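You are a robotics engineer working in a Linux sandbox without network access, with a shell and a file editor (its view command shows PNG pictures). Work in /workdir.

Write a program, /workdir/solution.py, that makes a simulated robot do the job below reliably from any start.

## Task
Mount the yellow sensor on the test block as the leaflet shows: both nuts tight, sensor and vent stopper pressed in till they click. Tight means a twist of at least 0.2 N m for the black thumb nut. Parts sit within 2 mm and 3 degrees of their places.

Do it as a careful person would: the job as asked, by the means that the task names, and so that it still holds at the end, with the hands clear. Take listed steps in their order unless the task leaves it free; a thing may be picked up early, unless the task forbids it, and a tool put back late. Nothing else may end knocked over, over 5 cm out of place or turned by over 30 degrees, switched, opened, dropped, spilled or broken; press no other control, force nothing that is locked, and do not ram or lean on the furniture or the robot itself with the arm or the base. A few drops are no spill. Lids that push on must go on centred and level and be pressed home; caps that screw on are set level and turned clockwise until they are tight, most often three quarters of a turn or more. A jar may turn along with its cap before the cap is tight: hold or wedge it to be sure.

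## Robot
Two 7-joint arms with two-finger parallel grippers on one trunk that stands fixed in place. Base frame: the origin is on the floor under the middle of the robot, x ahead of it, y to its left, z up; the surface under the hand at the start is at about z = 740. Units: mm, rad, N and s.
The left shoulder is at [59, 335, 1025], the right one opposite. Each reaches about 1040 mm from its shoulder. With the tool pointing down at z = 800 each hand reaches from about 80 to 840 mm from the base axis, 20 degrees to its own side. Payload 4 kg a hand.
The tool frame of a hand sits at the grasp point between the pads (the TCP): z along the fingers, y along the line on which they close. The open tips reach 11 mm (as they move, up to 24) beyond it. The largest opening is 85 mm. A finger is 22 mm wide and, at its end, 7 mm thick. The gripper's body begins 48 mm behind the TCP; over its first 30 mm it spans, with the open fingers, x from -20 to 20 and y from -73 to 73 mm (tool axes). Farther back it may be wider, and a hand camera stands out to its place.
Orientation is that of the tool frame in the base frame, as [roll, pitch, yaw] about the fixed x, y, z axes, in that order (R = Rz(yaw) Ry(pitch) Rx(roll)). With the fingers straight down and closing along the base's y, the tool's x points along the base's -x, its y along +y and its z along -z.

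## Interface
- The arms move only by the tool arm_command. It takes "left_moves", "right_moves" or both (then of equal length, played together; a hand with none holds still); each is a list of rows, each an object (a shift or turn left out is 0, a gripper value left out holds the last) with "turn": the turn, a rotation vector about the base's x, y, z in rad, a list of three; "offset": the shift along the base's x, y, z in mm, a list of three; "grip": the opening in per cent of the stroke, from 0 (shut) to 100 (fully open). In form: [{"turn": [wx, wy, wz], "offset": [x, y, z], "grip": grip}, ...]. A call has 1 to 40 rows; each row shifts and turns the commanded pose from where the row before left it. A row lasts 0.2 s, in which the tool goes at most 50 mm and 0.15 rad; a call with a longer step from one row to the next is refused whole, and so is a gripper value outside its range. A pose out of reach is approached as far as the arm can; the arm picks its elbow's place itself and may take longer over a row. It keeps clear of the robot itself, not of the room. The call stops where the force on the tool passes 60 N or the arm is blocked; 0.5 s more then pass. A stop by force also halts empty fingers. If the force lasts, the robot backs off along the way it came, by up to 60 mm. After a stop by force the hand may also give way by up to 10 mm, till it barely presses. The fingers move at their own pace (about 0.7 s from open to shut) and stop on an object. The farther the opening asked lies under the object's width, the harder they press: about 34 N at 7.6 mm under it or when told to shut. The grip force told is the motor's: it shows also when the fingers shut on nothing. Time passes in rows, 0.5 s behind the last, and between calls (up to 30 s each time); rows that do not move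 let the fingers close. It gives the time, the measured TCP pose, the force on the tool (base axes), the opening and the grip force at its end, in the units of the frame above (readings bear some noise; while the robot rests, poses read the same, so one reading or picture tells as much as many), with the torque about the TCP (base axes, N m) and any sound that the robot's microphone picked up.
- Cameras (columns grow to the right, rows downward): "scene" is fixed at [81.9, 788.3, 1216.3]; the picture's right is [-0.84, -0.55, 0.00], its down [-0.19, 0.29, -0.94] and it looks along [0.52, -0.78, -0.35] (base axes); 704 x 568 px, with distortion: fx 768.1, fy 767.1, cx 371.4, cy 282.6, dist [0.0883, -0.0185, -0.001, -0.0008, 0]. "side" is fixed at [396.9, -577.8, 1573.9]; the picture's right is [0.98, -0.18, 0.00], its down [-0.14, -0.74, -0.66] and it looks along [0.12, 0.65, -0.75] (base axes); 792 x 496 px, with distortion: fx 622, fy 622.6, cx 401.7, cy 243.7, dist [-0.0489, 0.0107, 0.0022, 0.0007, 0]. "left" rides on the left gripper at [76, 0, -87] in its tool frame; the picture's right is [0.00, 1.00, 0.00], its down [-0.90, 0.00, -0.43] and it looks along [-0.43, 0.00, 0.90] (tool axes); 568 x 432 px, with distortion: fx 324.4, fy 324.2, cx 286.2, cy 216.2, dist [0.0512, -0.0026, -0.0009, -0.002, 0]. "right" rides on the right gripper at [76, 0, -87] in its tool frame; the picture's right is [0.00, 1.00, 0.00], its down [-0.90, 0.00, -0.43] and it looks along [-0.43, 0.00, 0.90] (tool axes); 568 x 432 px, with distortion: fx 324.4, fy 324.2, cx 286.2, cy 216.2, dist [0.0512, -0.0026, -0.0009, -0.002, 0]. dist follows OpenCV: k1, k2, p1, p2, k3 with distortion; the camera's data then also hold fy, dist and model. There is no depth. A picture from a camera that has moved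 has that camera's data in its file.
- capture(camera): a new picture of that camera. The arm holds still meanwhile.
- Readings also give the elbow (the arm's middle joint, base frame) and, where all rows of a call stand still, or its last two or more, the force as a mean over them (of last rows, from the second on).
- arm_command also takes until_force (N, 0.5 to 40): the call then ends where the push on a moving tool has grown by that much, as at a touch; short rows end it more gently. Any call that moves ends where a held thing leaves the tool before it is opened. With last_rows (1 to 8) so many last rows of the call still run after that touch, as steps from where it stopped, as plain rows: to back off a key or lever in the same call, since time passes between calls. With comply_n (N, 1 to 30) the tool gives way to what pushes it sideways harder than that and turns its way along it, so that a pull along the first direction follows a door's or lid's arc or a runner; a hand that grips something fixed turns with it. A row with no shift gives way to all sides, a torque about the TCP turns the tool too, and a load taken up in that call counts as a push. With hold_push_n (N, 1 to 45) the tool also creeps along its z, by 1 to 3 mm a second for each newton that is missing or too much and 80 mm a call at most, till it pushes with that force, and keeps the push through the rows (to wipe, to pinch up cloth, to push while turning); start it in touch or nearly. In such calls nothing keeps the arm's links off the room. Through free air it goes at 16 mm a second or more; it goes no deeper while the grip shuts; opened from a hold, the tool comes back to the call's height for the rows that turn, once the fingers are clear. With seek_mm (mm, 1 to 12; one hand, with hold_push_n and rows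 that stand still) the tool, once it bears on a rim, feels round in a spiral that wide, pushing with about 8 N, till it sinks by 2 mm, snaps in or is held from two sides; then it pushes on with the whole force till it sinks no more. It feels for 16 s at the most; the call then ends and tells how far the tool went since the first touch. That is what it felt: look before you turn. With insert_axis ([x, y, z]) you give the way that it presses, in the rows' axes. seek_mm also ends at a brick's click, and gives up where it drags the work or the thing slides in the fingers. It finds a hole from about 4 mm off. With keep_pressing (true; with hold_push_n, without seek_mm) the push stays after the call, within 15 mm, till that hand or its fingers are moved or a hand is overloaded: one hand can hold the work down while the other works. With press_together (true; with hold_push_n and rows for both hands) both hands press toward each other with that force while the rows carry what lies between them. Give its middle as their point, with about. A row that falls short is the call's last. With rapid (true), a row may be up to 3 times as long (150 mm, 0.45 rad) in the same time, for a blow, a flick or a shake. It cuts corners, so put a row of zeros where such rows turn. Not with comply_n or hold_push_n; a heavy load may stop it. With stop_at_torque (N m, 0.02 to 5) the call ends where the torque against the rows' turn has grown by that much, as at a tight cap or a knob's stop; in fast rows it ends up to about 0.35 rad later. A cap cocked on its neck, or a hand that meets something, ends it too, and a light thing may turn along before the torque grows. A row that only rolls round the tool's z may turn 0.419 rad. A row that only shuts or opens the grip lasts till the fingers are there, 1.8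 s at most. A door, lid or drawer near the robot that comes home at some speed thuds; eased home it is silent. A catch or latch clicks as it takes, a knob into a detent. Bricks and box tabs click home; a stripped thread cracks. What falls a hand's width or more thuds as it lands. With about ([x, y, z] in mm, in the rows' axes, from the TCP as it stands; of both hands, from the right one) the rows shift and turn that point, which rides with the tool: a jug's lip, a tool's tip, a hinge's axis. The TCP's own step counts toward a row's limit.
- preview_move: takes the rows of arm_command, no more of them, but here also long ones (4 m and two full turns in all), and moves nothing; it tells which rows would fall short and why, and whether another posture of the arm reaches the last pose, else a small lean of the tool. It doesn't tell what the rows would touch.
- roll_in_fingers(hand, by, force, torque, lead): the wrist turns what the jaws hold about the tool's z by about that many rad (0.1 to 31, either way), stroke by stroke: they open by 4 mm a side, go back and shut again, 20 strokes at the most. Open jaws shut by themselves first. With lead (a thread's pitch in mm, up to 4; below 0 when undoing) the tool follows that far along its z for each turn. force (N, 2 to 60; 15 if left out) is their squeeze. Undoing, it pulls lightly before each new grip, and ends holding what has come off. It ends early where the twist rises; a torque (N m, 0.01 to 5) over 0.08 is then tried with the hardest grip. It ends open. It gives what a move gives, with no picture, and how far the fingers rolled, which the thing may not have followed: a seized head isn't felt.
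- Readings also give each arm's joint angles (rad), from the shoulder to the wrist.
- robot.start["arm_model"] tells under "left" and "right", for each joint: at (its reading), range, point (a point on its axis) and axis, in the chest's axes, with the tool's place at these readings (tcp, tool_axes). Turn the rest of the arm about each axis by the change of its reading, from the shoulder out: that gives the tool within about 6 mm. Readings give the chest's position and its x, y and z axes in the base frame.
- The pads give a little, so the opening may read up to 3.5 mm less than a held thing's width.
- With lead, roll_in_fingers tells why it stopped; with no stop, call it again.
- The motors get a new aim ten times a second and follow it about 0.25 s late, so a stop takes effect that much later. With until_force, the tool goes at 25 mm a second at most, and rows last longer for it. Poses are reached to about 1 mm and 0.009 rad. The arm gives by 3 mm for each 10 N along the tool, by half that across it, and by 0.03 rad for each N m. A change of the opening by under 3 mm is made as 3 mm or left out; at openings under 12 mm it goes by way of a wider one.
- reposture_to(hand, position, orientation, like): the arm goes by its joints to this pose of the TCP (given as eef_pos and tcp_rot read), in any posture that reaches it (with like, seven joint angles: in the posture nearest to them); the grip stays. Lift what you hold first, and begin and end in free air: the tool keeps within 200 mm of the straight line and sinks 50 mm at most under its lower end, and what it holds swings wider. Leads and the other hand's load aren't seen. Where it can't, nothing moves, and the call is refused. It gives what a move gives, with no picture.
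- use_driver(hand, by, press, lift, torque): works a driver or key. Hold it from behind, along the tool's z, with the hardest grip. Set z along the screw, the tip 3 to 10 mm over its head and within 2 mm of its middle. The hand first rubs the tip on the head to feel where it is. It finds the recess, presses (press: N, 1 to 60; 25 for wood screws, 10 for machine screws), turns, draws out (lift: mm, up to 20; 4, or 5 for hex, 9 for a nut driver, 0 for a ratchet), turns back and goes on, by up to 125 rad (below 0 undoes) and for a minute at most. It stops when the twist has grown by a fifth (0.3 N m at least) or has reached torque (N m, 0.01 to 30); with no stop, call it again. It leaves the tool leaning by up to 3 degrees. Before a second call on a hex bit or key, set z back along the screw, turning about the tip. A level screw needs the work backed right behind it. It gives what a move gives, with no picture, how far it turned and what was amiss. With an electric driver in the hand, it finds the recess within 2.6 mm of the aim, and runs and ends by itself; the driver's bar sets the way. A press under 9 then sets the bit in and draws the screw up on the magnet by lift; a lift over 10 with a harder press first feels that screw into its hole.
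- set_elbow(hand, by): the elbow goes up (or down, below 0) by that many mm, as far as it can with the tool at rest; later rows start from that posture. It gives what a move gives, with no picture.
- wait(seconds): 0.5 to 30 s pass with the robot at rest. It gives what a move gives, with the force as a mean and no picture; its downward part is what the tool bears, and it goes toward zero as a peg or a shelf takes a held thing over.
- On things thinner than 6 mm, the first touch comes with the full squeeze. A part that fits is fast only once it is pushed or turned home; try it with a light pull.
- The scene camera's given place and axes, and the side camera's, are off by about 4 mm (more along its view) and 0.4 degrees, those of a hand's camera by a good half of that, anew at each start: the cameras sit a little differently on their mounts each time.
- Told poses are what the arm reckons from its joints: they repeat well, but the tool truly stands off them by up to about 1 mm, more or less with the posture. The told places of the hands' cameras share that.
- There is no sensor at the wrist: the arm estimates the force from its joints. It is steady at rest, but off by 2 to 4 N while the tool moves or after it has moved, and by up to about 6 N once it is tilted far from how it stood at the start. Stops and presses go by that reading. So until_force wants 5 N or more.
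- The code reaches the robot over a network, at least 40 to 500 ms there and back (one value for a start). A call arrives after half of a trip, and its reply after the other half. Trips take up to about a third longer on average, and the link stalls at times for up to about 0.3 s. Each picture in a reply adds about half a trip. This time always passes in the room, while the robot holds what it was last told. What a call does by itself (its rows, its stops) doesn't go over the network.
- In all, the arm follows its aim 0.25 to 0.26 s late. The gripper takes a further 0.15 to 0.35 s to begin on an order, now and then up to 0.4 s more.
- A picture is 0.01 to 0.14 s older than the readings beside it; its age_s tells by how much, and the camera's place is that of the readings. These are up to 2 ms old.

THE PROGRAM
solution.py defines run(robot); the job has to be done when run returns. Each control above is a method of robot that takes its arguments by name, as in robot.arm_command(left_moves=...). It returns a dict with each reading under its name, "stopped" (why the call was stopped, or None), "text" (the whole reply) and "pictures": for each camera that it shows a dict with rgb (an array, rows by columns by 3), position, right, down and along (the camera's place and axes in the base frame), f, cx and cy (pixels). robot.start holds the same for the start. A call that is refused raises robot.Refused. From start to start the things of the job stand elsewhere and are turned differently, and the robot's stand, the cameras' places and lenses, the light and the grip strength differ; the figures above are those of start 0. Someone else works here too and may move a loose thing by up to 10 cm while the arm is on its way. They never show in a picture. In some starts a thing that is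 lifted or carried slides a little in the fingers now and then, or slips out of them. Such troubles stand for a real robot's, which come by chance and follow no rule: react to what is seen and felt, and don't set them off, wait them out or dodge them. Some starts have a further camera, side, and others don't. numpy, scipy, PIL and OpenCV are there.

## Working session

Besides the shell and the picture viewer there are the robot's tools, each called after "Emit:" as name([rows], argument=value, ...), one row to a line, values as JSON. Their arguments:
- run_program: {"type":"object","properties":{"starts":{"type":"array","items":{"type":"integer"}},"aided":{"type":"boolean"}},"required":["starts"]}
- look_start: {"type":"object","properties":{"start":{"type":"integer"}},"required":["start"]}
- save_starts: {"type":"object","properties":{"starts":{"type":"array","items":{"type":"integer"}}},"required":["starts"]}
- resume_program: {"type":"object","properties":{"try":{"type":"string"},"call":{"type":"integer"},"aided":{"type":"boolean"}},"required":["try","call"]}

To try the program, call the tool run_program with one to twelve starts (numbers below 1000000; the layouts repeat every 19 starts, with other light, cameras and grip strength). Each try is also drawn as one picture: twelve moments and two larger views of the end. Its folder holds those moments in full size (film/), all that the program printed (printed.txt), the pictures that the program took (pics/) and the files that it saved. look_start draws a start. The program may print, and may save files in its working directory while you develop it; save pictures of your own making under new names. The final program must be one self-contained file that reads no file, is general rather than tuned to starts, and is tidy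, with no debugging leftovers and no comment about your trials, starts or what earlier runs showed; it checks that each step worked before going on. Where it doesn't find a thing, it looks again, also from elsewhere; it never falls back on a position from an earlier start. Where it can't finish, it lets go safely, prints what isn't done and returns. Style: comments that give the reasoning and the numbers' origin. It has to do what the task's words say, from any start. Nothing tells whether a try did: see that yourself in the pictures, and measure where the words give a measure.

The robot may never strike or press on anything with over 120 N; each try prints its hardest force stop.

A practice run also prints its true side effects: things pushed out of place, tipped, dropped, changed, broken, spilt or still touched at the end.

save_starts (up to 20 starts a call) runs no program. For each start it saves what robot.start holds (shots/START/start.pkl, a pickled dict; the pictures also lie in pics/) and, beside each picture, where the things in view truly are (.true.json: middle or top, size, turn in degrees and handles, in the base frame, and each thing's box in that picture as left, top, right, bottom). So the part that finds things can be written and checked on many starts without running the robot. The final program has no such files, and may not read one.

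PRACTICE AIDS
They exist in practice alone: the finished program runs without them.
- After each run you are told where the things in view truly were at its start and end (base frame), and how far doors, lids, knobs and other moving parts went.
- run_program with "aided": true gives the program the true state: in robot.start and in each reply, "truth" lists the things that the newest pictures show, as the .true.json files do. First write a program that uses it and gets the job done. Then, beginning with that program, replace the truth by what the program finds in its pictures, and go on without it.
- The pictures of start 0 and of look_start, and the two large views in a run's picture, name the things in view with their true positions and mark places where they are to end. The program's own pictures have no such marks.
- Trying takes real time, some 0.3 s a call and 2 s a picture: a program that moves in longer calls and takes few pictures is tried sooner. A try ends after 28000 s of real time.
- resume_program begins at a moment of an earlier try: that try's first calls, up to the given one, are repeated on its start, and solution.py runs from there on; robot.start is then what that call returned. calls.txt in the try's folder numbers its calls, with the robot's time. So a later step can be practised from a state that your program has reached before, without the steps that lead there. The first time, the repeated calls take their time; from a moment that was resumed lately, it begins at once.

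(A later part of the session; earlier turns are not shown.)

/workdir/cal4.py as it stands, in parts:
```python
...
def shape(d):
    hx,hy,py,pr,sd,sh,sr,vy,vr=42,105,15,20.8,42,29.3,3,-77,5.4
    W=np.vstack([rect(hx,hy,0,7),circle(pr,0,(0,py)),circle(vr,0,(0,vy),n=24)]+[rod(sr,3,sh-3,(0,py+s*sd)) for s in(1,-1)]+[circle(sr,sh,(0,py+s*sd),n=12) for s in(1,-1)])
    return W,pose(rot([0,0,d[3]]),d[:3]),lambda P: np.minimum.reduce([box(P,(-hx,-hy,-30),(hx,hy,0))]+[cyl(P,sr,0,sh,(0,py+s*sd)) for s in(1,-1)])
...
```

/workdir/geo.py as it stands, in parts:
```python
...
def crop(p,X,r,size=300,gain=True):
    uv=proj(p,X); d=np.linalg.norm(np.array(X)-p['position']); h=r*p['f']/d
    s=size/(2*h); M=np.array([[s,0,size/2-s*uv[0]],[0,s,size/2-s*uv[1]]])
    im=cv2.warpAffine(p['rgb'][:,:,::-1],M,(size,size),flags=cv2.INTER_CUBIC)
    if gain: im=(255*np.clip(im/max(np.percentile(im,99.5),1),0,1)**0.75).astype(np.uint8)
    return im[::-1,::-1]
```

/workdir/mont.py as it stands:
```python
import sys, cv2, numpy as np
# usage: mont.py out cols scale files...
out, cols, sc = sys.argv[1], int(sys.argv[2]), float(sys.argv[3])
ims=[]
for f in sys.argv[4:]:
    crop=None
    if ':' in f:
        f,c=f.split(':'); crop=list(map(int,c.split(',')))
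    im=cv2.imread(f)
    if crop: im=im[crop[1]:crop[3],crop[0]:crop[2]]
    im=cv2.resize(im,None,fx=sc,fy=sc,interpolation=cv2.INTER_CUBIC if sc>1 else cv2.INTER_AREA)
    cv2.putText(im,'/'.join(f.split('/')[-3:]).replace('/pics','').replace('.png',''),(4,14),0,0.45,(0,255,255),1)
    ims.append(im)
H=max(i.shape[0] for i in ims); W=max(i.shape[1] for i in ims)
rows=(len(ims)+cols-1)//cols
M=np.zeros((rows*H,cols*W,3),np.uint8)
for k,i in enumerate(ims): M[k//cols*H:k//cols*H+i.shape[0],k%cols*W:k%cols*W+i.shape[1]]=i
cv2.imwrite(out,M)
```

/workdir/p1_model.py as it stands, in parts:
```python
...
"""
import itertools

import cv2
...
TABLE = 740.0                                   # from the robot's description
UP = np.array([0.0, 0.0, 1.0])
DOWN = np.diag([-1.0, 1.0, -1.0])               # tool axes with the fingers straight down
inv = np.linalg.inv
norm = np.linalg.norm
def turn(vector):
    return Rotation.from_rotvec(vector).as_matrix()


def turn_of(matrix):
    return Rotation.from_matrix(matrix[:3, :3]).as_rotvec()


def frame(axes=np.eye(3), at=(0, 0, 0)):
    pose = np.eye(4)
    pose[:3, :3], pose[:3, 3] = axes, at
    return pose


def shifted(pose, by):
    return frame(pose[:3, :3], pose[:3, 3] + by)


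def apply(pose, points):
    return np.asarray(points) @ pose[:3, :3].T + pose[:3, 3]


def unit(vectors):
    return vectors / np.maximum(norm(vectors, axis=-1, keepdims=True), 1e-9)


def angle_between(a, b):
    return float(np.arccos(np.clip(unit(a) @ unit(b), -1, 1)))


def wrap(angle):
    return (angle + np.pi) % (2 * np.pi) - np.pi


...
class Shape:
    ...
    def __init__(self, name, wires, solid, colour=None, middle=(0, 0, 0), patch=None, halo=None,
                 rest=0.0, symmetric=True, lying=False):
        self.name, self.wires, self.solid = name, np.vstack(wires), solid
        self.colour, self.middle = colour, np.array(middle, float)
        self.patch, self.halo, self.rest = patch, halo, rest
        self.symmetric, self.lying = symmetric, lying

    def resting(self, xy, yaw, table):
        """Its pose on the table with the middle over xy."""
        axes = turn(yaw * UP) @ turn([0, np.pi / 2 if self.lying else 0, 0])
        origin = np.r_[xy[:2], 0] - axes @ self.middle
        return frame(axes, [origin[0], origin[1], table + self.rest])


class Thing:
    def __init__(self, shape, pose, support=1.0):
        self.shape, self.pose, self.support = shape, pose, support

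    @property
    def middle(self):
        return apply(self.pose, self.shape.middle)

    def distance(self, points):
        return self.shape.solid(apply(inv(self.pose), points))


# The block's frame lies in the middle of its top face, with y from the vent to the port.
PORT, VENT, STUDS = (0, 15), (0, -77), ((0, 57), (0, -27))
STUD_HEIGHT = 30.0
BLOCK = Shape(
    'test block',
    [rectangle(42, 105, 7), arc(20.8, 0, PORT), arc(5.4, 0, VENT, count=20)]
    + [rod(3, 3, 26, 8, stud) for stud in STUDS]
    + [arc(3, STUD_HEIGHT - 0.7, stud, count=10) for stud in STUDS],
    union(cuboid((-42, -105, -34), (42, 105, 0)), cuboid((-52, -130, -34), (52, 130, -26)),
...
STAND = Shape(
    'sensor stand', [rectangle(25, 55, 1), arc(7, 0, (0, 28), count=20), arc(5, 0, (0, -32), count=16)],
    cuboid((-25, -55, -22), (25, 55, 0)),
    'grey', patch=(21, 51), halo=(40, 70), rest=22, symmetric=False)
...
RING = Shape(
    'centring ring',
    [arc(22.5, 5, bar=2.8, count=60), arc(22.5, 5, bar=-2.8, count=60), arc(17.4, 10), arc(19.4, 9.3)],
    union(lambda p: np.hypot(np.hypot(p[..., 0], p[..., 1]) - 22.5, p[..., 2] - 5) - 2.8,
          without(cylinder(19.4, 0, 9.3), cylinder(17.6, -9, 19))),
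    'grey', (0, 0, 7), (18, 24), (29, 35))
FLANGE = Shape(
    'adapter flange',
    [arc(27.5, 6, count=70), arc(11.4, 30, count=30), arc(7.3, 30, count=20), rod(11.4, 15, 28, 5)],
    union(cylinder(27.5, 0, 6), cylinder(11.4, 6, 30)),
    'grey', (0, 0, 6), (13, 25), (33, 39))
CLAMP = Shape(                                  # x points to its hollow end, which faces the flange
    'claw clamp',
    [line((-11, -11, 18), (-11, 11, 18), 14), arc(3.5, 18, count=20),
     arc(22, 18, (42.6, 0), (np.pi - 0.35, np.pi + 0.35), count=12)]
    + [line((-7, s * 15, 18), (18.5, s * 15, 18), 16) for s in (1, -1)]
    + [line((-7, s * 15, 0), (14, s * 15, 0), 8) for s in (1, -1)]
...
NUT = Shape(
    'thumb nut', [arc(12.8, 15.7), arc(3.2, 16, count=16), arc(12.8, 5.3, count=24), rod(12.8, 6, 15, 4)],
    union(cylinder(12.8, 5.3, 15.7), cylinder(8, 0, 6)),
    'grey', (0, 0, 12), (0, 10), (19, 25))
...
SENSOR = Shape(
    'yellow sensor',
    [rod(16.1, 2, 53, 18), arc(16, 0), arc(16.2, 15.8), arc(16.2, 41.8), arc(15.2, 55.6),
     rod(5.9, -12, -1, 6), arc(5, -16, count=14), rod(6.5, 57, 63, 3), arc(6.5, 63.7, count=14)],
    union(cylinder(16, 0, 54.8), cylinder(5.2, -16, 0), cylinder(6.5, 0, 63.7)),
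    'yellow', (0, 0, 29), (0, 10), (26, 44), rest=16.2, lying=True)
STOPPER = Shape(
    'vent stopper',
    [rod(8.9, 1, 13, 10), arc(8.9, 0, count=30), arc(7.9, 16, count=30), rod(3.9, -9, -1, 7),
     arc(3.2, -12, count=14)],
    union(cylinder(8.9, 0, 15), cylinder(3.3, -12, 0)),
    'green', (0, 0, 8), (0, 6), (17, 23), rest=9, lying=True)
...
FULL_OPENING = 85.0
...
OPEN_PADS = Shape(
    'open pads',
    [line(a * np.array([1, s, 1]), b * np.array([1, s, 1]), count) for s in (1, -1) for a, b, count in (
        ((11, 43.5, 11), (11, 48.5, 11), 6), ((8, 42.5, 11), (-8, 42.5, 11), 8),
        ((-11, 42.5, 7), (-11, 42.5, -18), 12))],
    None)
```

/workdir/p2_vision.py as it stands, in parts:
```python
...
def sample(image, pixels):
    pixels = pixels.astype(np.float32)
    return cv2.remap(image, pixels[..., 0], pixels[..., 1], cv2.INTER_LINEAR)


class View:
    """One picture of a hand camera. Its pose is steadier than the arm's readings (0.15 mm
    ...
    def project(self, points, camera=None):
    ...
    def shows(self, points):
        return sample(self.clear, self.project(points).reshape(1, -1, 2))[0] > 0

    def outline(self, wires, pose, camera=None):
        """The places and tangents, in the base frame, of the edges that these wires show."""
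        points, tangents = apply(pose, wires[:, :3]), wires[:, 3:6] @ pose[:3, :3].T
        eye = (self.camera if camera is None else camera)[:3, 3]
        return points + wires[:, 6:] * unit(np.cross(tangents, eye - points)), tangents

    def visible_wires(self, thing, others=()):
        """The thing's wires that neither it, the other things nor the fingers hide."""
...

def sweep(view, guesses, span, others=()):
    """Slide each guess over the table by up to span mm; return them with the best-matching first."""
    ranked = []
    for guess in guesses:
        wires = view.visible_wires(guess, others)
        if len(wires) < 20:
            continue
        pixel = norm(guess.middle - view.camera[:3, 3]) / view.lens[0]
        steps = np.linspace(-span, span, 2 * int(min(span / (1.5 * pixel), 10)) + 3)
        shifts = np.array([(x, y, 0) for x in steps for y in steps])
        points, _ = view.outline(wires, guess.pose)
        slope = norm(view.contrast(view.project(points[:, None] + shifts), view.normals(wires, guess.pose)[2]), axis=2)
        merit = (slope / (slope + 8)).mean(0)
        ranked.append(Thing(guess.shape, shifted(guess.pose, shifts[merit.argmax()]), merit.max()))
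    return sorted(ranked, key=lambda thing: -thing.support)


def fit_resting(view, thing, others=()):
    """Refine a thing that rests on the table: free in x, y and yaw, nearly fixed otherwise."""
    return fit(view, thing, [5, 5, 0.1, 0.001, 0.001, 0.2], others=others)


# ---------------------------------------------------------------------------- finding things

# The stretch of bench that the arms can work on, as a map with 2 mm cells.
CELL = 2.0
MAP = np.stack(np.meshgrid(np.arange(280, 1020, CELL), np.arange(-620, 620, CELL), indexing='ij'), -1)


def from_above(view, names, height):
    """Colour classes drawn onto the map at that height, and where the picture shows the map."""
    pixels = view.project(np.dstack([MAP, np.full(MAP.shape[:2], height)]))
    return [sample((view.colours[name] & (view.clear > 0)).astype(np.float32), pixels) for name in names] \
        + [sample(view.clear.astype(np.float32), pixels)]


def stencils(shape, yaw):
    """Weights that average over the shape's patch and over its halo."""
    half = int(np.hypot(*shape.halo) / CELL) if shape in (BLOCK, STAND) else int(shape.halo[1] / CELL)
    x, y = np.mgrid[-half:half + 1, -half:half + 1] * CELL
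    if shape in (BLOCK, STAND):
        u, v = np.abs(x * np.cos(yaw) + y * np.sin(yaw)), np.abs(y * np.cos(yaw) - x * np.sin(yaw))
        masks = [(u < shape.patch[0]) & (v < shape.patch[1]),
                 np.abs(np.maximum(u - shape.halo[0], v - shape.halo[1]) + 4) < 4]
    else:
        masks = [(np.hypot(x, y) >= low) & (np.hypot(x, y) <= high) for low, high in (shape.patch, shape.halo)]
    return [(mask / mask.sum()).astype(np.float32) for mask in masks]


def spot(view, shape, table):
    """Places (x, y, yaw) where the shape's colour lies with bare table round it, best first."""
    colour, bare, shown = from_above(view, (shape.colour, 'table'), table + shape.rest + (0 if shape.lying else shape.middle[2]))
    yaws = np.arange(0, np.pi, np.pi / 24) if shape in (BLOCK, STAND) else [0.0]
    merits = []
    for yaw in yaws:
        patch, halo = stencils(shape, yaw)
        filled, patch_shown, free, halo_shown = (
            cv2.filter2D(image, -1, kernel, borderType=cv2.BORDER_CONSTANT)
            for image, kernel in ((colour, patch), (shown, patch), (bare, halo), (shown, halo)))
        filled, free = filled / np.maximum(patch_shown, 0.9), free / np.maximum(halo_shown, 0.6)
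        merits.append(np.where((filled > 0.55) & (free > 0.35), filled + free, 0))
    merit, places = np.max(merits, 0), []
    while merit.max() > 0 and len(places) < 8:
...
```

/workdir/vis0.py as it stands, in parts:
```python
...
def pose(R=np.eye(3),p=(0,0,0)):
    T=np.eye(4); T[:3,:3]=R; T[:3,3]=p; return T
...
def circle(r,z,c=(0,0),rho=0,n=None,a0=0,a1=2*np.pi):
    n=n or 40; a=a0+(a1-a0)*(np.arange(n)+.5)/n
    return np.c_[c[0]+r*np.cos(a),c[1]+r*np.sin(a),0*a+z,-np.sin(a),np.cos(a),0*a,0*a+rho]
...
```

```bash
cd /workdir; df -h . | tail -1; python3 - <<'E'
import pickle,numpy as np
np.set_printoptions(suppress=True,precision=3,linewidth=150)
st=pickle.load(open('shots/0/start.pkl','rb'))
print(st.keys())
for h in ('left','right'):
    m=st['arm_model'][h]
    print(h,type(m), m.keys() if isinstance(m,dict) else '')
    for k,v in m.items():
        if k=='joints':
            for j in v: print(j)
        else: print(k,v)
L=pickle.load(open('runs/004_start0/log.pkl','rb'))
print(L[0]['read']['text'])
E
```

```text
/dev/vda        252G  1.6G   80G   2% /
dict_keys(['stopped', 'text', 'time_s', 'left_eef_pos', 'left_tcp_rot', 'left_contact_force', 'left_wrist_torque', 'left_width', 'left_grasp_force', 'left_joint angles', 'left_elbow', 'right_eef_pos', 'right_tcp_rot', 'right_contact_force', 'right_wrist_torque', 'right_width', 'right_grasp_force', 'right_joint angles', 'right_elbow', 'chest position', 'chest axes', 'pictures', 'arm_model'])
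left <class 'dict'> dict_keys(['at', 'range', 'point', 'axis', 'slides', 'tcp', 'tool_axes'])
at [-0.15097, 0.366, -0.53774, 1.41948, 0.18675, 1.40551, 2.75378]
range [[-3.05433, 3.05433], [-2.19911, 2.19911], [-3.05433, 3.05433], [0.03491, 2.53073], [-3.05433, 3.05433], [-2.04204, 2.04204], [-3.05433, 3.05433]]
point [[60.0, 330.0, -128.4], [59.2, 335.3, 0.0], [132.7, 352.9, 196.4], [204.9, 358.4, 394.1], [393.1, 274.7, 361.2], [489.8, 235.0, 344.0], [489.9, 234.7, 176.5]]
axis [[0.0, 0.0, -1.0], [-0.1504, 0.9886, 0.0], [0.3538, 0.0538, 0.9338], [0.3437, 0.921, -0.1833], [0.9133, -0.3732, -0.163], [0.3783, 0.9257, -0.0002], [0.0013, -0.0007, -1.0]]
slides [False, False, False, False, False, False, False]
tcp [490.1, 234.6, 34.5]
tool_axes [[-1.0, 0.0001, -0.0013], [0.0001, 1.0, -0.0007], [0.0013, -0.0007, -1.0]]
right <class 'dict'> dict_keys(['at', 'range', 'point', 'axis', 'slides', 'tcp', 'tool_axes'])
at [-0.19809, 0.29566, -0.83043, 1.42506, 0.21747, 1.51495, 2.522]
range [[-3.05433, 3.05433], [-2.19911, 2.19911], [-3.05433, 3.05433], [0.03491, 2.53073], [-3.05433, 3.05433], [-2.04204, 2.04204], [-3.05433, 3.05433]]
point [[60.0, -330.0, -128.4], [58.9, -335.3, 0.0], [117.8, -353.6, 201.2], [174.3, -360.5, 403.9], [339.8, -234.1, 393.6], [425.7, -172.3, 387.8], [425.6, -172.2, 220.3]]
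axis [[0.0, 0.0, 1.0], [0.1967, 0.9805, 0.0], [-0.2857, 0.0573, -0.9566], [-0.5597, 0.8003, 0.2151], [-0.8111, -0.5822, 0.0556], [-0.5831, 0.8124, -0.0003], [-0.0003, 0.0002, 1.0]]
slides [False, False, False, False, False, False, False]
tcp [425.7, -172.2, 78.3]
tool_axes [[-1.0, -0.0029, -0.0003], [-0.0029, 1.0, -0.0002], [0.0003, -0.0002, -1.0]]
time_s: 5.4
left_eef_pos: [600.6, 149.4, 880.8]
left_tcp_rot: [3.14, 0.004, -1.564]
left_contact_force: [1.8, 0.0, 0.7]
left_wrist_torque: [-0.11, 0.16, 0.06]
left_width: 85.1
left_grasp_force: 0.0
left_joint angles: [0.258, 0.764, -0.122, 1.271, 0.096, 1.114, 1.176]
left_elbow: [342.9, 261.0, 1329.0]
right_eef_pos: [399.9, -400.0, 1050.3]
right_tcp_rot: [-3.141, 0.0, -3.138]
right_contact_force: [-1.3, 0.0, -2.4]
right_wrist_torque: [-0.02, -0.19, 0.05]
right_width: 85.1
right_grasp_force: 0.1
right_joint angles: [-1.147, 0.271, -1.18, 1.71, 0.257, 1.333, 3.065]
right_elbow: [95.0, -431.1, 1432.2]
left joints allow a turn about the tool's z of: [2.443, -4.887]
chest position: [-0.1, -0.1, 1024.7]
chest axes: [[1.0, 0.0, 0.0], [0.0, 1.0, 0.0], [0.0, 0.0, 1.0]]
```

```bash
cd /workdir; python3 mont.py v/a.png 2 1 shots/0/pics/000_left.png shots/4/pics/000_left.png shots/13/pics/000_right.png shots/7/pics/000_right.png
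```

```text
(no output)
```

View /workdir/v/a.png

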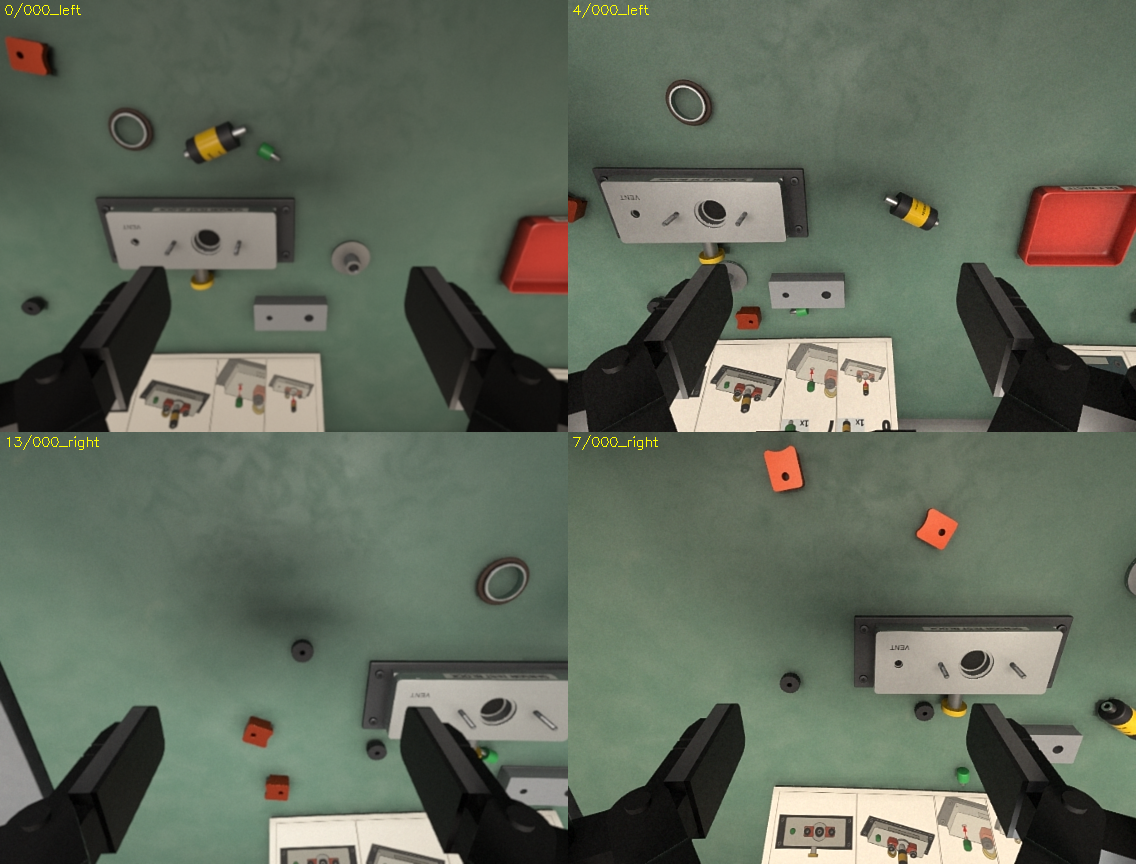

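```bash
cd /workdir; python3 - <<'E'
s=open('p1_model.py').read()
s=s.replace('''        self.symmetric, self.lying = symmetric, lying

''','''        self.symmetric, self.lying = symmetric, lying

    @functools.cached_property
    def cloud(self):
        """Points just under its surface, 3 mm apart."""
        low, high = self.wires[:, :3].min(0) - 42, self.wires[:, :3].max(0) + 42
        grid = np.mgrid[low[0]:high[0]:3, low[1]:high[1]:3, low[2]:high[2]:3].reshape(3, -1).T
        return grid[np.abs(self.solid(grid) + 1.4) < 1.6]

''')
s=s.replace("import itertools\n","import functools\nimport itertools\n")
s=s.replace('''    def distance(self, points):
        return self.shape.solid(apply(inv(self.pose), points))
''','''    @property
    def cloud(self):
        return apply(self.pose, self.shape.cloud)

    def distance(self, points):
        return self.shape.solid(apply(inv(self.pose), points))

    def near(self, things, gap):
        """Those of the other things that come within about that gap of its middle."""
        return [thing for thing in things if thing is not self and thing.distance(self.middle) < gap]
''')
open('p1_model.py','w').write(s)

s=open('p2_vision.py').read()
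i=s.index('# ---------------------------------------------------------------------------- finding things')
s=s[:i]
s=s.replace('''    def outline(self, wires''','''    def cover(self, things):
        """The pixels that these things take up."""
        covered = np.zeros(self.clear.shape, np.uint8)
        for thing in things:
            columns, rows = np.round(self.project(thing.cloud)).astype(int).T
            inside = (columns >= 0) & (columns < covered.shape[1]) & (rows >= 0) & (rows < covered.shape[0])
            dots = np.zeros_like(covered)
            dots[rows[inside], columns[inside]] = 1
            size = 2 * int(3 * self.lens[0] / norm(thing.middle - self.camera[:3, 3]) + 1) + 1
            covered |= cv2.dilate(dots, np.ones((size, size), np.uint8))
        return covered > 0

    def outline(self, wires''')
s+='''# ---------------------------------------------------------------------------- finding things

# The stretch of bench that the arms can work on, as a map with 2 mm cells.
CELL = 2.0
MAP = np.stack(np.meshgrid(np.arange(260, 1040, CELL), np.arange(-620, 620, CELL), indexing='ij'), -1)
# True things get a support of 0.6 to 0.95; a model laid on something else stays under 0.5.
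SURE = 0.55


def from_above(view, masks, height):
    """Masks of the picture drawn onto the map at that height."""
    pixels = view.project(np.dstack([MAP, np.full(MAP.shape[:2], height)]))
    return [sample(mask.astype(np.float32), pixels) for mask in masks]


def stencils(shape, yaw):
    """Weights that average over the shape's patch and over its halo."""
    half = int((np.hypot(*shape.halo) if shape in (BLOCK, STAND) else shape.halo[1]) / CELL)
    x, y = np.mgrid[-half:half + 1, -half:half + 1] * CELL
    if shape in (BLOCK, STAND):
        u, v = np.abs(x * np.cos(yaw) + y * np.sin(yaw)), np.abs(y * np.cos(yaw) - x * np.sin(yaw))
        masks = [(u < shape.patch[0]) & (v < shape.patch[1]),
                 np.abs(np.maximum(u - shape.halo[0], v - shape.halo[1]) + 4) < 4]
    else:
        masks = [(np.hypot(x, y) >= low) & (np.hypot(x, y) <= high) for low, high in (shape.patch, shape.halo)]
    return [(mask / mask.sum()).astype(np.float32) for mask in masks]


def spot(view, shape, table, known):
    """Places (x, y, yaw) where the shape's colour lies with bare table round it, best first."""
    open_to_view = (view.clear > 0) & ~view.cover(known)
    colour, bare, shown = from_above(
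        view, (view.colours[shape.colour] & open_to_view, view.colours['table'] & open_to_view, open_to_view),
        shape.resting((0, 0), 0, table)[2] @ np.r_[shape.middle, 1])
    yaws = np.arange(0, np.pi, np.pi / 16) if shape in (BLOCK, STAND) else [0.0]
    merits = []
    for yaw in yaws:
        patch, halo = stencils(shape, yaw)
        filled, patch_shown, free, halo_shown = (
            cv2.filter2D(image, -1, kernel, borderType=cv2.BORDER_CONSTANT)
            for image, kernel in ((colour, patch), (shown, patch), (bare, halo), (shown, halo)))
        filled, free = filled / np.maximum(patch_shown, 0.8), free / np.maximum(halo_shown, 0.45)
        merits.append(np.where((filled > 0.55) & (free > 0.55), filled + free, 0))
    merit, places = np.max(merits, 0), []
    while merit.max() > 0 and len(places) < (2 if shape in (BLOCK, STAND) else 5):
        cell = np.unravel_index(merit.argmax(), merit.shape)
        gap = norm(MAP - MAP[cell], axis=-1)
        places.append((*MAP[(merit > merit[cell] - 0.02) & (gap < 15)].mean(0),
                       yaws[np.argmax([m[cell] for m in merits])]))
        merit[gap < max(shape.patch[1], 22)] = 0
    return places


def settle(view, guesses, span, others):
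    """The best fit near any of the guesses. Most things look much the same end for end (the
    block about its port), so the best one is tried that way round, too."""
    fits = [fit_resting(view, guess, others) for guess in sweep(view, guesses, span)[:3]]
    best = max(fits, key=lambda thing: thing.support, default=Thing(guesses[0].shape, guesses[0].pose, 0))
    if best.support > 0.3 and (best.shape.lying or not best.shape.symmetric):
        pivot = apply(best.pose, (*PORT, 0)) if best.shape is BLOCK else best.middle
        turned = Thing(best.shape, frame(turn(np.pi * UP), pivot) @ shifted(best.pose, -pivot))
        best = max([best] + [fit_resting(view, guess, others) for guess in sweep(view, [turned], 3)],
                   key=lambda thing: thing.support)
    return best


def detect(view, shape, table, known):
    """All things of that shape that rest on the table in this picture, apart from known ones."""
    found = []
    for x, y, yaw in spot(view, shape, table, known):
        if shape in (BLOCK, STAND):
            yaws = yaw + np.radians(np.arange(-8, 9, 2))
        else:
            yaws = [0] if shape.symmetric and not shape.lying else np.radians(np.arange(0, 360, 10))
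        guesses = [Thing(shape, shape.resting((x, y), a, table)) for a in yaws]
        if guesses[0].near(known + found, 6):
            continue
        best = settle(view, guesses, 14 if shape in (BLOCK, STAND) else 7, guesses[0].near(known + found, 60))
        if best.support > SURE and not best.near(known + found, 6):
            found.append(best)
    return found
'''
s=s.replace('''def sweep(view, guesses, span, others=()):''','''def sweep(view, guesses, span):''').replace("wires = view.visible_wires(guess, others)","wires = view.visible_wires(guess)")
open('p2_vision.py','w').write(s)
E
cat > t_det0.py <<'E'
exec(open('p1_model.py').read()+open('p2_vision.py').read())
import pickle,json,sys,time
cv2.setNumThreads(1)
np.set_printoptions(suppress=True,linewidth=170)
N={'centring ring':RING,'adapter flange':FLANGE,'claw clamp':CLAMP,'black thumb nut':NUT,'yellow sensor':SENSOR,'vent stopper':STOPPER,'sensor stand':STAND}
for s in map(int,sys.argv[1:]):
    st=pickle.load(open(f'shots/{s}/start.pkl','rb'))
    for h in ('left','right'):
        t0=time.time()
        v=View(st['pictures'][h],85,np.eye(4)); known=[]
        tr=json.load(open(f'shots/{s}/pics/000_{h}.true.json'))['things']
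        out=[];ok=0
        for sh in (BLOCK,STAND,SENSOR,RING,FLANGE,CLAMP,STOPPER,NUT):
            f=detect(v,sh,TABLE,known); known+=f
            for t in f:
                c=[a for a in tr if N.get(a['name']) is sh and norm(a['centre'][:2]-t.middle[:2])<15]
                ax=t.pose[:3,2 if sh.lying else 0]; yaw=np.degrees(np.arctan2(ax[1],ax[0]))
                if sh is BLOCK: out.append(f'B{yaw:.0f}/{t.support:.2f}')
                elif c:
                    c[0]['ok']=1; ok+=1
                    d=(yaw-c[0]['yaw']+180*(sh is not CLAMP))%360-180
                    if sh in(CLAMP,SENSOR,STOPPER) and abs(d)>15: out.append(f"yaw-{sh.name.split()[1]}{d:.0f}")
                else: out.append(f'FALSE-{sh.name.split()[1]}{t.middle[:2].round()}{t.support:.2f}')
        out+=['-'+a['name'].split()[-1] for a in tr if 'ok' not in a and a['name'] in N and v.shows(np.array(a['centre'])+np.array([[25,0,0],[-25,0,0],[0,25,0],[0,-25,0]])).all()]
        print(s,h[0],f'{time.time()-t0:.0f}s',ok,' '.join(out))
E
export OMP_NUM_THREADS=1 OPENBLAS_NUM_THREADS=1; (python3 t_det0.py 0 1 2 3 4 5 6 7 8 9 > v/d0.txt &  python3 t_det0.py 10 11 12 13 14 15 16 17 18 > v/d1.txt; wait); cat v/d0.txt v/d1.txt
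```

```text
0 l 6s 7 B-1/0.63
0 r 5s 8 B0/0.83
1 l 6s 5 B0/0.79 FALSE-stand[767. 189.]0.92 yaw-sensor-90 -stopper
1 r 5s 5 
2 l 4s 5 B0/0.79 B93/0.57
2 r 5s 4 
3 l 6s 6 
3 r 6s 6 
4 l 6s 5 B0/0.85 -stopper
4 r 5s 4 B-0/0.71
5 l 7s 5 B0/0.80 FALSE-stand[769. 141.]0.95
5 r 5s 4 B0/0.77 FALSE-stand[765. 135.]0.86
6 l 6s 5 B-0/0.84
6 r 5s 6 B0/0.81
7 l 6s 4 FALSE-clamp[659. 312.]0.62 -nut
7 r 5s 6 B0/0.83
8 l 6s 5 
8 r 5s 7 B-0/0.83
9 l 7s 8 
9 r 4s 6 B0/0.80 FALSE-flange[837. 173.]0.66
10 l 6s 8 B0/0.66 FALSE-stand[694. 218.]0.89
10 r 5s 7 B0/0.81 FALSE-stand[695. 215.]0.95
11 l 6s 5 B0/0.64
11 r 6s 5 B-179/0.64
12 l 5s 4 B0/0.81 FALSE-stand[720. 191.]0.93 yaw-sensor-89 FALSE-nut[834. 550.]0.58 -stopper
12 r 4s 0 
13 l 5s 5 
13 r 5s 5 
14 l 5s 6 B-0/0.78
14 r 4s 4 B-0/0.65
15 l 5s 5 B0/0.81 FALSE-stand[719. 189.]0.94 -ring
15 r 5s 6 B-0/0.83
16 l 6s 5 FALSE-stand[722. 188.]0.93
16 r 5s 5 B0/0.78 FALSE-stand[717. 193.]0.91
17 l 6s 7 FALSE-stand[813. 194.]0.95 FALSE-clamp[664. 521.]0.58
17 r 5s 7 
18 l 6s 8 B-180/0.63 FALSE-stand[766. 190.]0.94 yaw-stopper175
18 r 5s 7 
```

```bash
cd /workdir; cat > p3_hand.py <<'E'


# ---------------------------------------------------------------------------- the arms

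def tool_pose(at, yaw, lean=(0, 0, 0)):
    """The fingers turned from DOWN by yaw, then leant by a level rotation vector."""
    return frame(turn(lean) @ turn(yaw * UP) @ DOWN, at)


def yaw_and_lean(pose):
    lean = unit(np.cross(-UP, pose[:3, 2])) * angle_between(-UP, pose[:3, 2])
    upright = turn(-lean) @ pose[:3, :3] @ DOWN.T
    return np.arctan2(upright[1, 0], upright[0, 0]), lean


class Hand:
    """One arm with its gripper and camera."""

    def __init__(self, robot, side):
        self.robot, self.side = robot, side
        self.sign = 1 if side == 'left' else -1
        model = robot.start['arm_model'][side]
        shoulder, elbow, wrist = np.array(model['point'])[[1, 3, 5]]
        self.shoulder = shoulder + robot.start['chest position']
        self.links = norm(elbow - shoulder), norm(wrist - elbow), norm(model['tcp'] - wrist)
        self.roll_sign = -np.sign(np.array(model['tool_axes'])[2] @ model['axis'][6])
        self.mount_error = np.eye(4)            # of its camera, until calibrated
        self.block = None                       # the block as this arm's readings place it
        self.held = None                        # a Thing with its pose in the tool frame
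        self.note(robot.start)

    def note(self, reply, aim=None):
        """Take in the readings. Rows add to the commanded pose, from which the arm stands off
        by up to 0.7 mm, anew after each move; so the commanded pose is tracked, not the arm's."""
        self.pose = frame(Rotation.from_euler('xyz', reply[self.side + '_tcp_rot']).as_matrix(),
                          reply[self.side + '_eef_pos'])
        self.opening = reply[self.side + '_width']
        self.force = np.array(reply[self.side + '_contact_force'])
        self.joints = reply[self.side + '_joint angles']
        self.aim = self.pose
        if aim is not None:
            miss, twist = (self.pose - aim)[:3, 3], turn_of(self.pose @ inv(aim))
            if norm(miss) < 2.5 and norm(twist) < 0.02:
                self.aim = frame(turn(0.25 * twist) @ aim[:3, :3], aim[:3, 3] + 0.25 * miss)
        return reply

    def posture(self, pose):
        """For the elbow up: how far the wrist is from the shoulder, its bend and its roll."""
        upper, fore, hand = self.links
        span = pose[:3, 3] - hand * pose[:3, 2] - self.shoulder
        stretch, way = norm(span), unit(span)
        along = (upper ** 2 - fore ** 2 + stretch ** 2) / (2 * stretch)
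        elbow = along * way + np.sqrt(max(upper ** 2 - along ** 2, 0)) * unit(UP - way * way[2])
        x, y, z = unit(span - elbow) @ pose[:3, :3]
        return stretch, np.arccos(z), self.roll_sign * -np.arctan2(y, x)

    def strain(self, pose):
        """0 for an easy pose, 1 and more for one that is out of reach or near a singular one."""
        stretch, bend, _ = self.posture(pose)
        straight = sum(self.links[:2])
        return max((stretch - straight + 50) / 35, (430 - stretch) / 80, (0.6 - bend) / 0.3, (bend - 1.7) / 0.25, 0)

    def path(self, start, goal, step, roll):
        """Poses from start to goal, at most step mm apart. The hand turns the way round that
        keeps the last joint, now at roll, between its stops. Returns the joint's new angle, too."""
        (yaw0, lean0), (yaw1, lean1) = yaw_and_lean(start), yaw_and_lean(goal)
        ways = []
        for spin in wrap(yaw1 - yaw0) + np.array([0, 2 * np.pi, -2 * np.pi]):
            count = int(max(norm((goal - start)[:3, 3]) / step, (abs(spin) + norm(lean1 - lean0)) / 0.14)) + 1
            poses = [tool_pose((start + share * (goal - start))[:3, 3], yaw0 + share * spin, lean0 + share * (lean1 - lean0))
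                     for share in np.linspace(0, 1, count + 1)]
            rolls = np.unwrap([roll] + [self.posture(pose)[2] for pose in poses])
            ways.append((abs(rolls[-1]) + 0.08 * abs(spin), poses[1:], rolls[-1]))
        return min(ways, key=lambda way: way[0])[1:]

    def rows(self, poses):
        return [{'offset': (b - a)[:3, 3].tolist(), 'turn': turn_of(b @ inv(a)).tolist()}
                for a, b in zip([self.aim] + poses, poses)]

    def command(self, rows, aim=None, **options):
        return self.note(self.robot.arm_command(**{self.side + '_moves': rows}, **options), aim)

    def move(self, *goals, step=35, **options):
        """Straight to each goal in turn. Tells why it was stopped, if it was."""
        poses, roll = [], self.joints[6]
        for start, goal in zip((self.aim,) + goals, goals):
            leg, roll = self.path(start, goal, step, roll)
            poses += leg
        for first in range(0, len(poses), 40):
            some = poses[first:first + 40]
            stopped = self.command(self.rows(some), some[-1], **options)['stopped']
            if stopped:
                self.aim = self.pose
                return stopped
        return None

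    def grip(self, opening):
        percent = float(np.clip(100 * opening / FULL_OPENING, 0, 100))
        return self.command([{'grip': percent}], self.aim)

    def look(self):
        return View(self.robot.capture(camera=self.side)['pictures'][self.side], self.opening, self.mount_error)
E
cat > dev.py <<'E'


# ---- development hook (not part of the final program)
import pickle as _pk, time as _tm, os as _os
np.set_printoptions(suppress=True, precision=2, linewidth=170)
class _Rec:
    def __init__(s, robot, replay=None, upto=0):
        s._r, s.log, s.replay, s.upto = robot, [], replay, upto
        s.Refused = robot.Refused
        s.start = _unpack(replay[0][2]) if replay else robot.start
        s.log.append(('start', {}, _pack(s.start))); s.n = 0; s.last = s.start
    def __getattr__(s, name):
        def call(**k):
            s.n += 1
            if s.replay and s.n <= s.upto:
                assert s.replay[s.n][0] == name, (s.n, name, s.replay[s.n][0])
                r = _unpack(s.replay[s.n][2])
            else:
                r = getattr(s._r, name)(**k)
            s.log.append((name, k, _pack(r))); s.last = r
            return r
        return call
def _pack(r):
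    r = dict(r)
    r['pictures'] = {c: dict(p, rgb=cv2.imencode('.png', p['rgb'])[1]) for c, p in r.get('pictures', {}).items()}
    return r
def _unpack(r):
    r = dict(r)
    r['pictures'] = {c: dict(p, rgb=cv2.imdecode(p['rgb'], 1)) for c, p in r.get('pictures', {}).items()}
    return r
def say(*a):
    if REC.n >= REC.upto: print(f'[{REC.n}]', *a)
_run = run
def run(robot):
    global REC
    cv2.setNumThreads(1)
    REC = _Rec(robot, _pk.load(open(REPLAY, 'rb')) if REPLAY else None, UPTO)
    t0 = _tm.process_time()
    try:
        _run(REC)
    finally:
        _pk.dump(REC.log, open('log.pkl', 'wb'))
        print('cpu', round(_tm.process_time() - t0), 'calls', REC.n)
E
cat > build.py <<'E'
# usage: build.py [final] | [job=FILE] [replay=RUN:CALL]
import sys
a=dict(x.split('=') if '=' in x else (x,1) for x in sys.argv[1:])
parts=['p1_model.py','p2_vision.py','p3_hand.py']+a.get('job','p4_bench.py,p5_job.py').split(',')
s=''.join(open(p).read() for p in parts)
if 'final' in a:
    s=''.join(l for l in s.splitlines(True) if not l.rstrip().endswith('#DEV'))
else:
    r,n=(a['replay'].split(':') if 'replay' in a else (None,0))
    s+=f"\nREPLAY={repr('/workdir/runs/'+r+'/log.pkl') if r else None}; UPTO={n}\n"+open('dev.py').read()
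open(a.get('out','solution.py'),'w').write(s)
E
cat > x_survey.py <<'E'


def run(robot):
    hands=[Hand(robot,s) for s in ('left','right')]
    for h in hands:
        say(h.side,h.roll_sign,h.links,h.posture(h.pose),h.joints)
        h.move(tool_pose((380,h.sign*480,1020),h.sign*-np.pi/2))
    for h in hands:
        for y in (390,190,-10):
            st=h.move(tool_pose((600,h.sign*y,1020),h.sign*-np.pi/2))
            say(h.side,st,h.pose[:3,3],np.array(h.posture(h.pose)),h.joints[5:])
            h.look()
        h.move(tool_pose((380,h.sign*480,1020),h.sign*-np.pi/2))
E
python3 build.py job=x_survey.py; python3 -c "
exec(open('solution.py').read())
import pickle
st=pickle.load(open('shots/0/start.pkl','rb'))
class R: start=st
for s in ('left','right'):
    h=Hand(R,s); print(h.roll_sign,h.links,h.posture(h.pose),h.joints, h.pose[:3,:3].round(2).tolist(), st['arm_model'][s]['tool_axes'])
"
```

```text
-1.0 (np.float64(420.8050736386148), np.float64(314.4925754290552), np.float64(309.5004038769578)) (np.float64(560.217856883057), np.float64(1.3921743414755376), np.float64(-2.912217681573833)) [-0.15, 0.367, -0.538, 1.419, 0.187, 1.405, 2.754] [[-1.0, 0.0, 0.0], [0.0, 1.0, 0.0], [-0.0, 0.0, -1.0]] [[-1.0, 0.0001, -0.0013], [0.0001, 1.0, -0.0007], [0.0013, -0.0007, -1.0]]
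1.0 (np.float64(420.8175495389896), np.float64(314.4525560398579), np.float64(309.5000161550884)) (np.float64(558.436187072052), np.float64(1.4958249862712154), np.float64(-2.7262903045573683)) [-0.197, 0.295, -0.831, 1.426, 0.218, 1.515, 2.522] [[-1.0, -0.0, -0.0], [-0.0, 1.0, 0.0], [0.0, 0.0, -1.0]] [[-1.0, -0.0029, -0.0003], [-0.0029, 1.0, -0.0002], [0.0003, -0.0002, -1.0]]
```

```bash
cd /workdir; sed -i 's/self.roll_sign \* -np.arctan2(y, x)/self.roll_sign * np.arctan2(y, x)/' p3_hand.py
cat > x_survey.py <<'E'


def run(robot):
    hands=[Hand(robot,s) for s in ('left','right')]
    for h in hands:
        h.move(tool_pose((380,h.sign*480,1020),h.sign*np.pi/2))
    for h in hands:
        for y in (330,150,-30):
            st=h.move(tool_pose((600,h.sign*y,1000),h.sign*np.pi/2))
            if st or norm(h.pose[:3,3]-(600,h.sign*y,1000))>3: say(h.side,st,h.pose[:3,3],np.array(h.posture(h.pose)),h.joints[5:])
            h.look()
        h.move(tool_pose((380,h.sign*480,1020),h.sign*np.pi/2))
E
python3 build.py job=x_survey.py
```

```text
(no output)
```

Emit:
run_program(starts=[4,13], aided=true)

```text
start 4: the program ran to its end; ended at 30 s after 16 calls; force stops 0; side effects: none; picture: runs/005_start4/film.png
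truly, at the start (base frame, mm): centring ring middle [452.0, 69.0, 745.0], turned 10.0 degrees; adapter flange middle [699.0, 71.0, 755.0], turned -57.0 degrees; claw clamp middle [775.0, 92.0, 749.0], turned 89.0 degrees; claw clamp middle [580.0, -109.0, 749.0], turned -29.0 degrees; black thumb nut middle [767.0, -290.0, 748.0], turned -98.0 degrees; black thumb nut middle [747.0, -40.0, 748.0], turned -29.0 degrees; yellow sensor middle [585.0, 336.0, 756.0], turned 62.0 degrees; vent stopper middle [761.0, 172.0, 749.0], turned 103.0 degrees; sensor stand middle [720.0, 190.0, 751.0], turned -90.0 degrees
truly, at the end (base frame, mm): centring ring middle [452.0, 69.0, 745.0], turned 10.0 degrees; adapter flange middle [699.0, 71.0, 755.0], turned -57.0 degrees; claw clamp middle [775.0, 92.0, 749.0], turned 89.0 degrees; claw clamp middle [580.0, -109.0, 749.0], turned -29.0 degrees; black thumb nut middle [767.0, -290.0, 748.0], turned -98.0 degrees; black thumb nut middle [747.0, -40.0, 748.0], turned -29.0 degrees; yellow sensor middle [585.0, 336.0, 756.0], turned 62.0 degrees; vent stopper middle [761.0, 172.0, 749.0], turned 103.0 degrees; silver end plate middle [430.0, -610.0, 755.0], turned -90.0 degrees; red scrap tray middle [610.0, 560.0, 754.0], turned -90.0 degrees; black middle plate middle [430.0, -730.0, 745.0], turned -90.0 degrees; thin stator middle [530.0, -730.0, 749.0], turned -90.0 degrees; thick stator middle [630.0, -730.0, 753.0], turned -90.0 degrees
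cpu 0 calls 16

start 13: the program ran to its end; ended at 31 s after 16 calls; force stops 0; side effects: none; picture: runs/005_start13/film.png
truly, at the start (base frame, mm): centring ring middle [485.0, -38.0, 745.0], turned -113.0 degrees; adapter flange middle [592.0, 153.0, 755.0], turned -120.0 degrees; claw clamp middle [683.0, -302.0, 749.0], turned -113.0 degrees; claw clamp middle [784.0, -278.0, 749.0], turned 86.0 degrees; black thumb nut middle [712.0, -143.0, 748.0], turned -58.0 degrees; black thumb nut middle [564.0, -246.0, 748.0], turned 179.0 degrees; yellow sensor middle [663.0, 251.0, 756.0], turned -74.0 degrees; vent stopper middle [717.0, 1.0, 749.0], turned 62.0 degrees; sensor stand middle [770.0, 90.0, 751.0], turned -90.0 degrees
truly, at the end (base frame, mm): centring ring middle [485.0, -38.0, 745.0], turned -113.0 degrees; adapter flange middle [592.0, 153.0, 755.0], turned -120.0 degrees; claw clamp middle [683.0, -302.0, 749.0], turned -113.0 degrees; claw clamp middle [784.0, -278.0, 749.0], turned 86.0 degrees; black thumb nut middle [712.0, -143.0, 748.0], turned -58.0 degrees; black thumb nut middle [564.0, -246.0, 748.0], turned 179.0 degrees; yellow sensor middle [663.0, 251.0, 756.0], turned -74.0 degrees; vent stopper middle [717.0, 1.0, 749.0], turned 62.0 degrees; silver end plate middle [480.0, -710.0, 755.0], turned -90.0 degrees; red scrap tray middle [660.0, 460.0, 754.0], turned -90.0 degrees
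cpu 0 calls 16
```

```bash
cd /workdir; ls runs/005_start4 runs/005_start4/pics | head -30; python3 mont.py v/a.png 3 0.7 $(ls runs/005_start4/pics/*.png | grep -v 000_)
```

```text
runs/005_start4:
calls.txt
film
film.png
log.pkl
pics
printed.txt
solution.py

runs/005_start4/pics:
000_left.json
000_left.png
000_right.json
000_right.png
000_scene.json
000_scene.png
000_side.json
000_side.png
005_left.json
005_left.png
007_left.json
007_left.png
010_left.json
010_left.png
014_right.json
014_right.png
016_right.json
016_right.png
018_right.json
018_right.png
```

View /workdir/v/a.png

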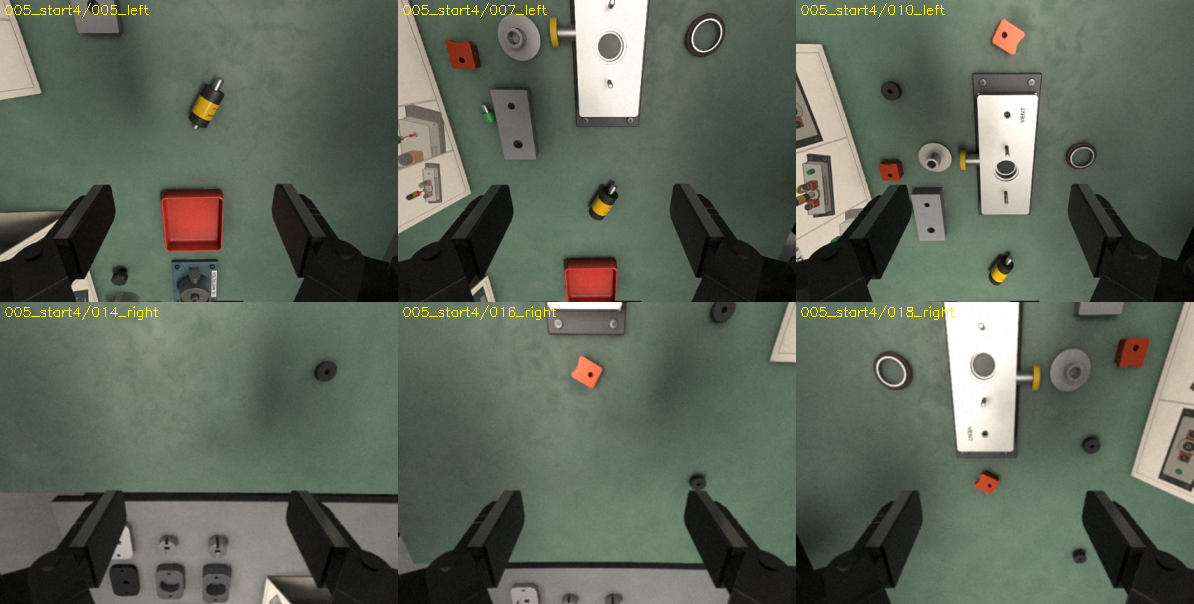

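```bash
cd /workdir; cat > lib.py <<'E'
exec(open('/workdir/p1_model.py').read()+open('/workdir/p2_vision.py').read()+open('/workdir/p3_hand.py').read())
import pickle,json,sys,time,glob
cv2.setNumThreads(1)
np.set_printoptions(suppress=True,precision=2,linewidth=170)
def unpack(r):
    r=dict(r); r['pictures']={c:dict(p,rgb=cv2.imdecode(p['rgb'],1)) for c,p in r.get('pictures',{}).items()}; return r
def load(run): return pickle.load(open(f'/workdir/runs/{run}/log.pkl','rb'))
def draw(v,things,sc=3,crop=None,gamma=0.7,others=()):
    im=(255*(v.rgb[...,::-1]/255)**gamma).astype(np.uint8)
    im=cv2.resize(im,None,fx=sc,fy=sc,interpolation=cv2.INTER_CUBIC)
    for t in things:
        w=v.visible_wires(t,others)
        if len(w)==0: continue
        for p in v.project(v.outline(w,t.pose)[0]):
            cv2.circle(im,(int((p[0]+.5)*sc),int((p[1]+.5)*sc)),1,(255,0,255),-1)
    if crop: im=im[crop[1]*sc:crop[3]*sc,crop[0]*sc:crop[2]*sc]
    return im
E
python3 - <<'E'
exec(open('lib.py').read())
ims=[]
for s,h in ((13,'left'),(0,'right')):
    st=pickle.load(open(f'shots/{s}/start.pkl','rb'))
    v=View(st['pictures'][h],85,np.eye(4))
    ims.append(np.hstack([draw(v,[Thing(OPEN_PADS,v.tool)],4,c,0.5) for c in ((70,250,200,400),(380,250,510,400))]))
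cv2.imwrite('v/a.png',np.vstack(ims)[::1])
E
```

```text
(no output)
```

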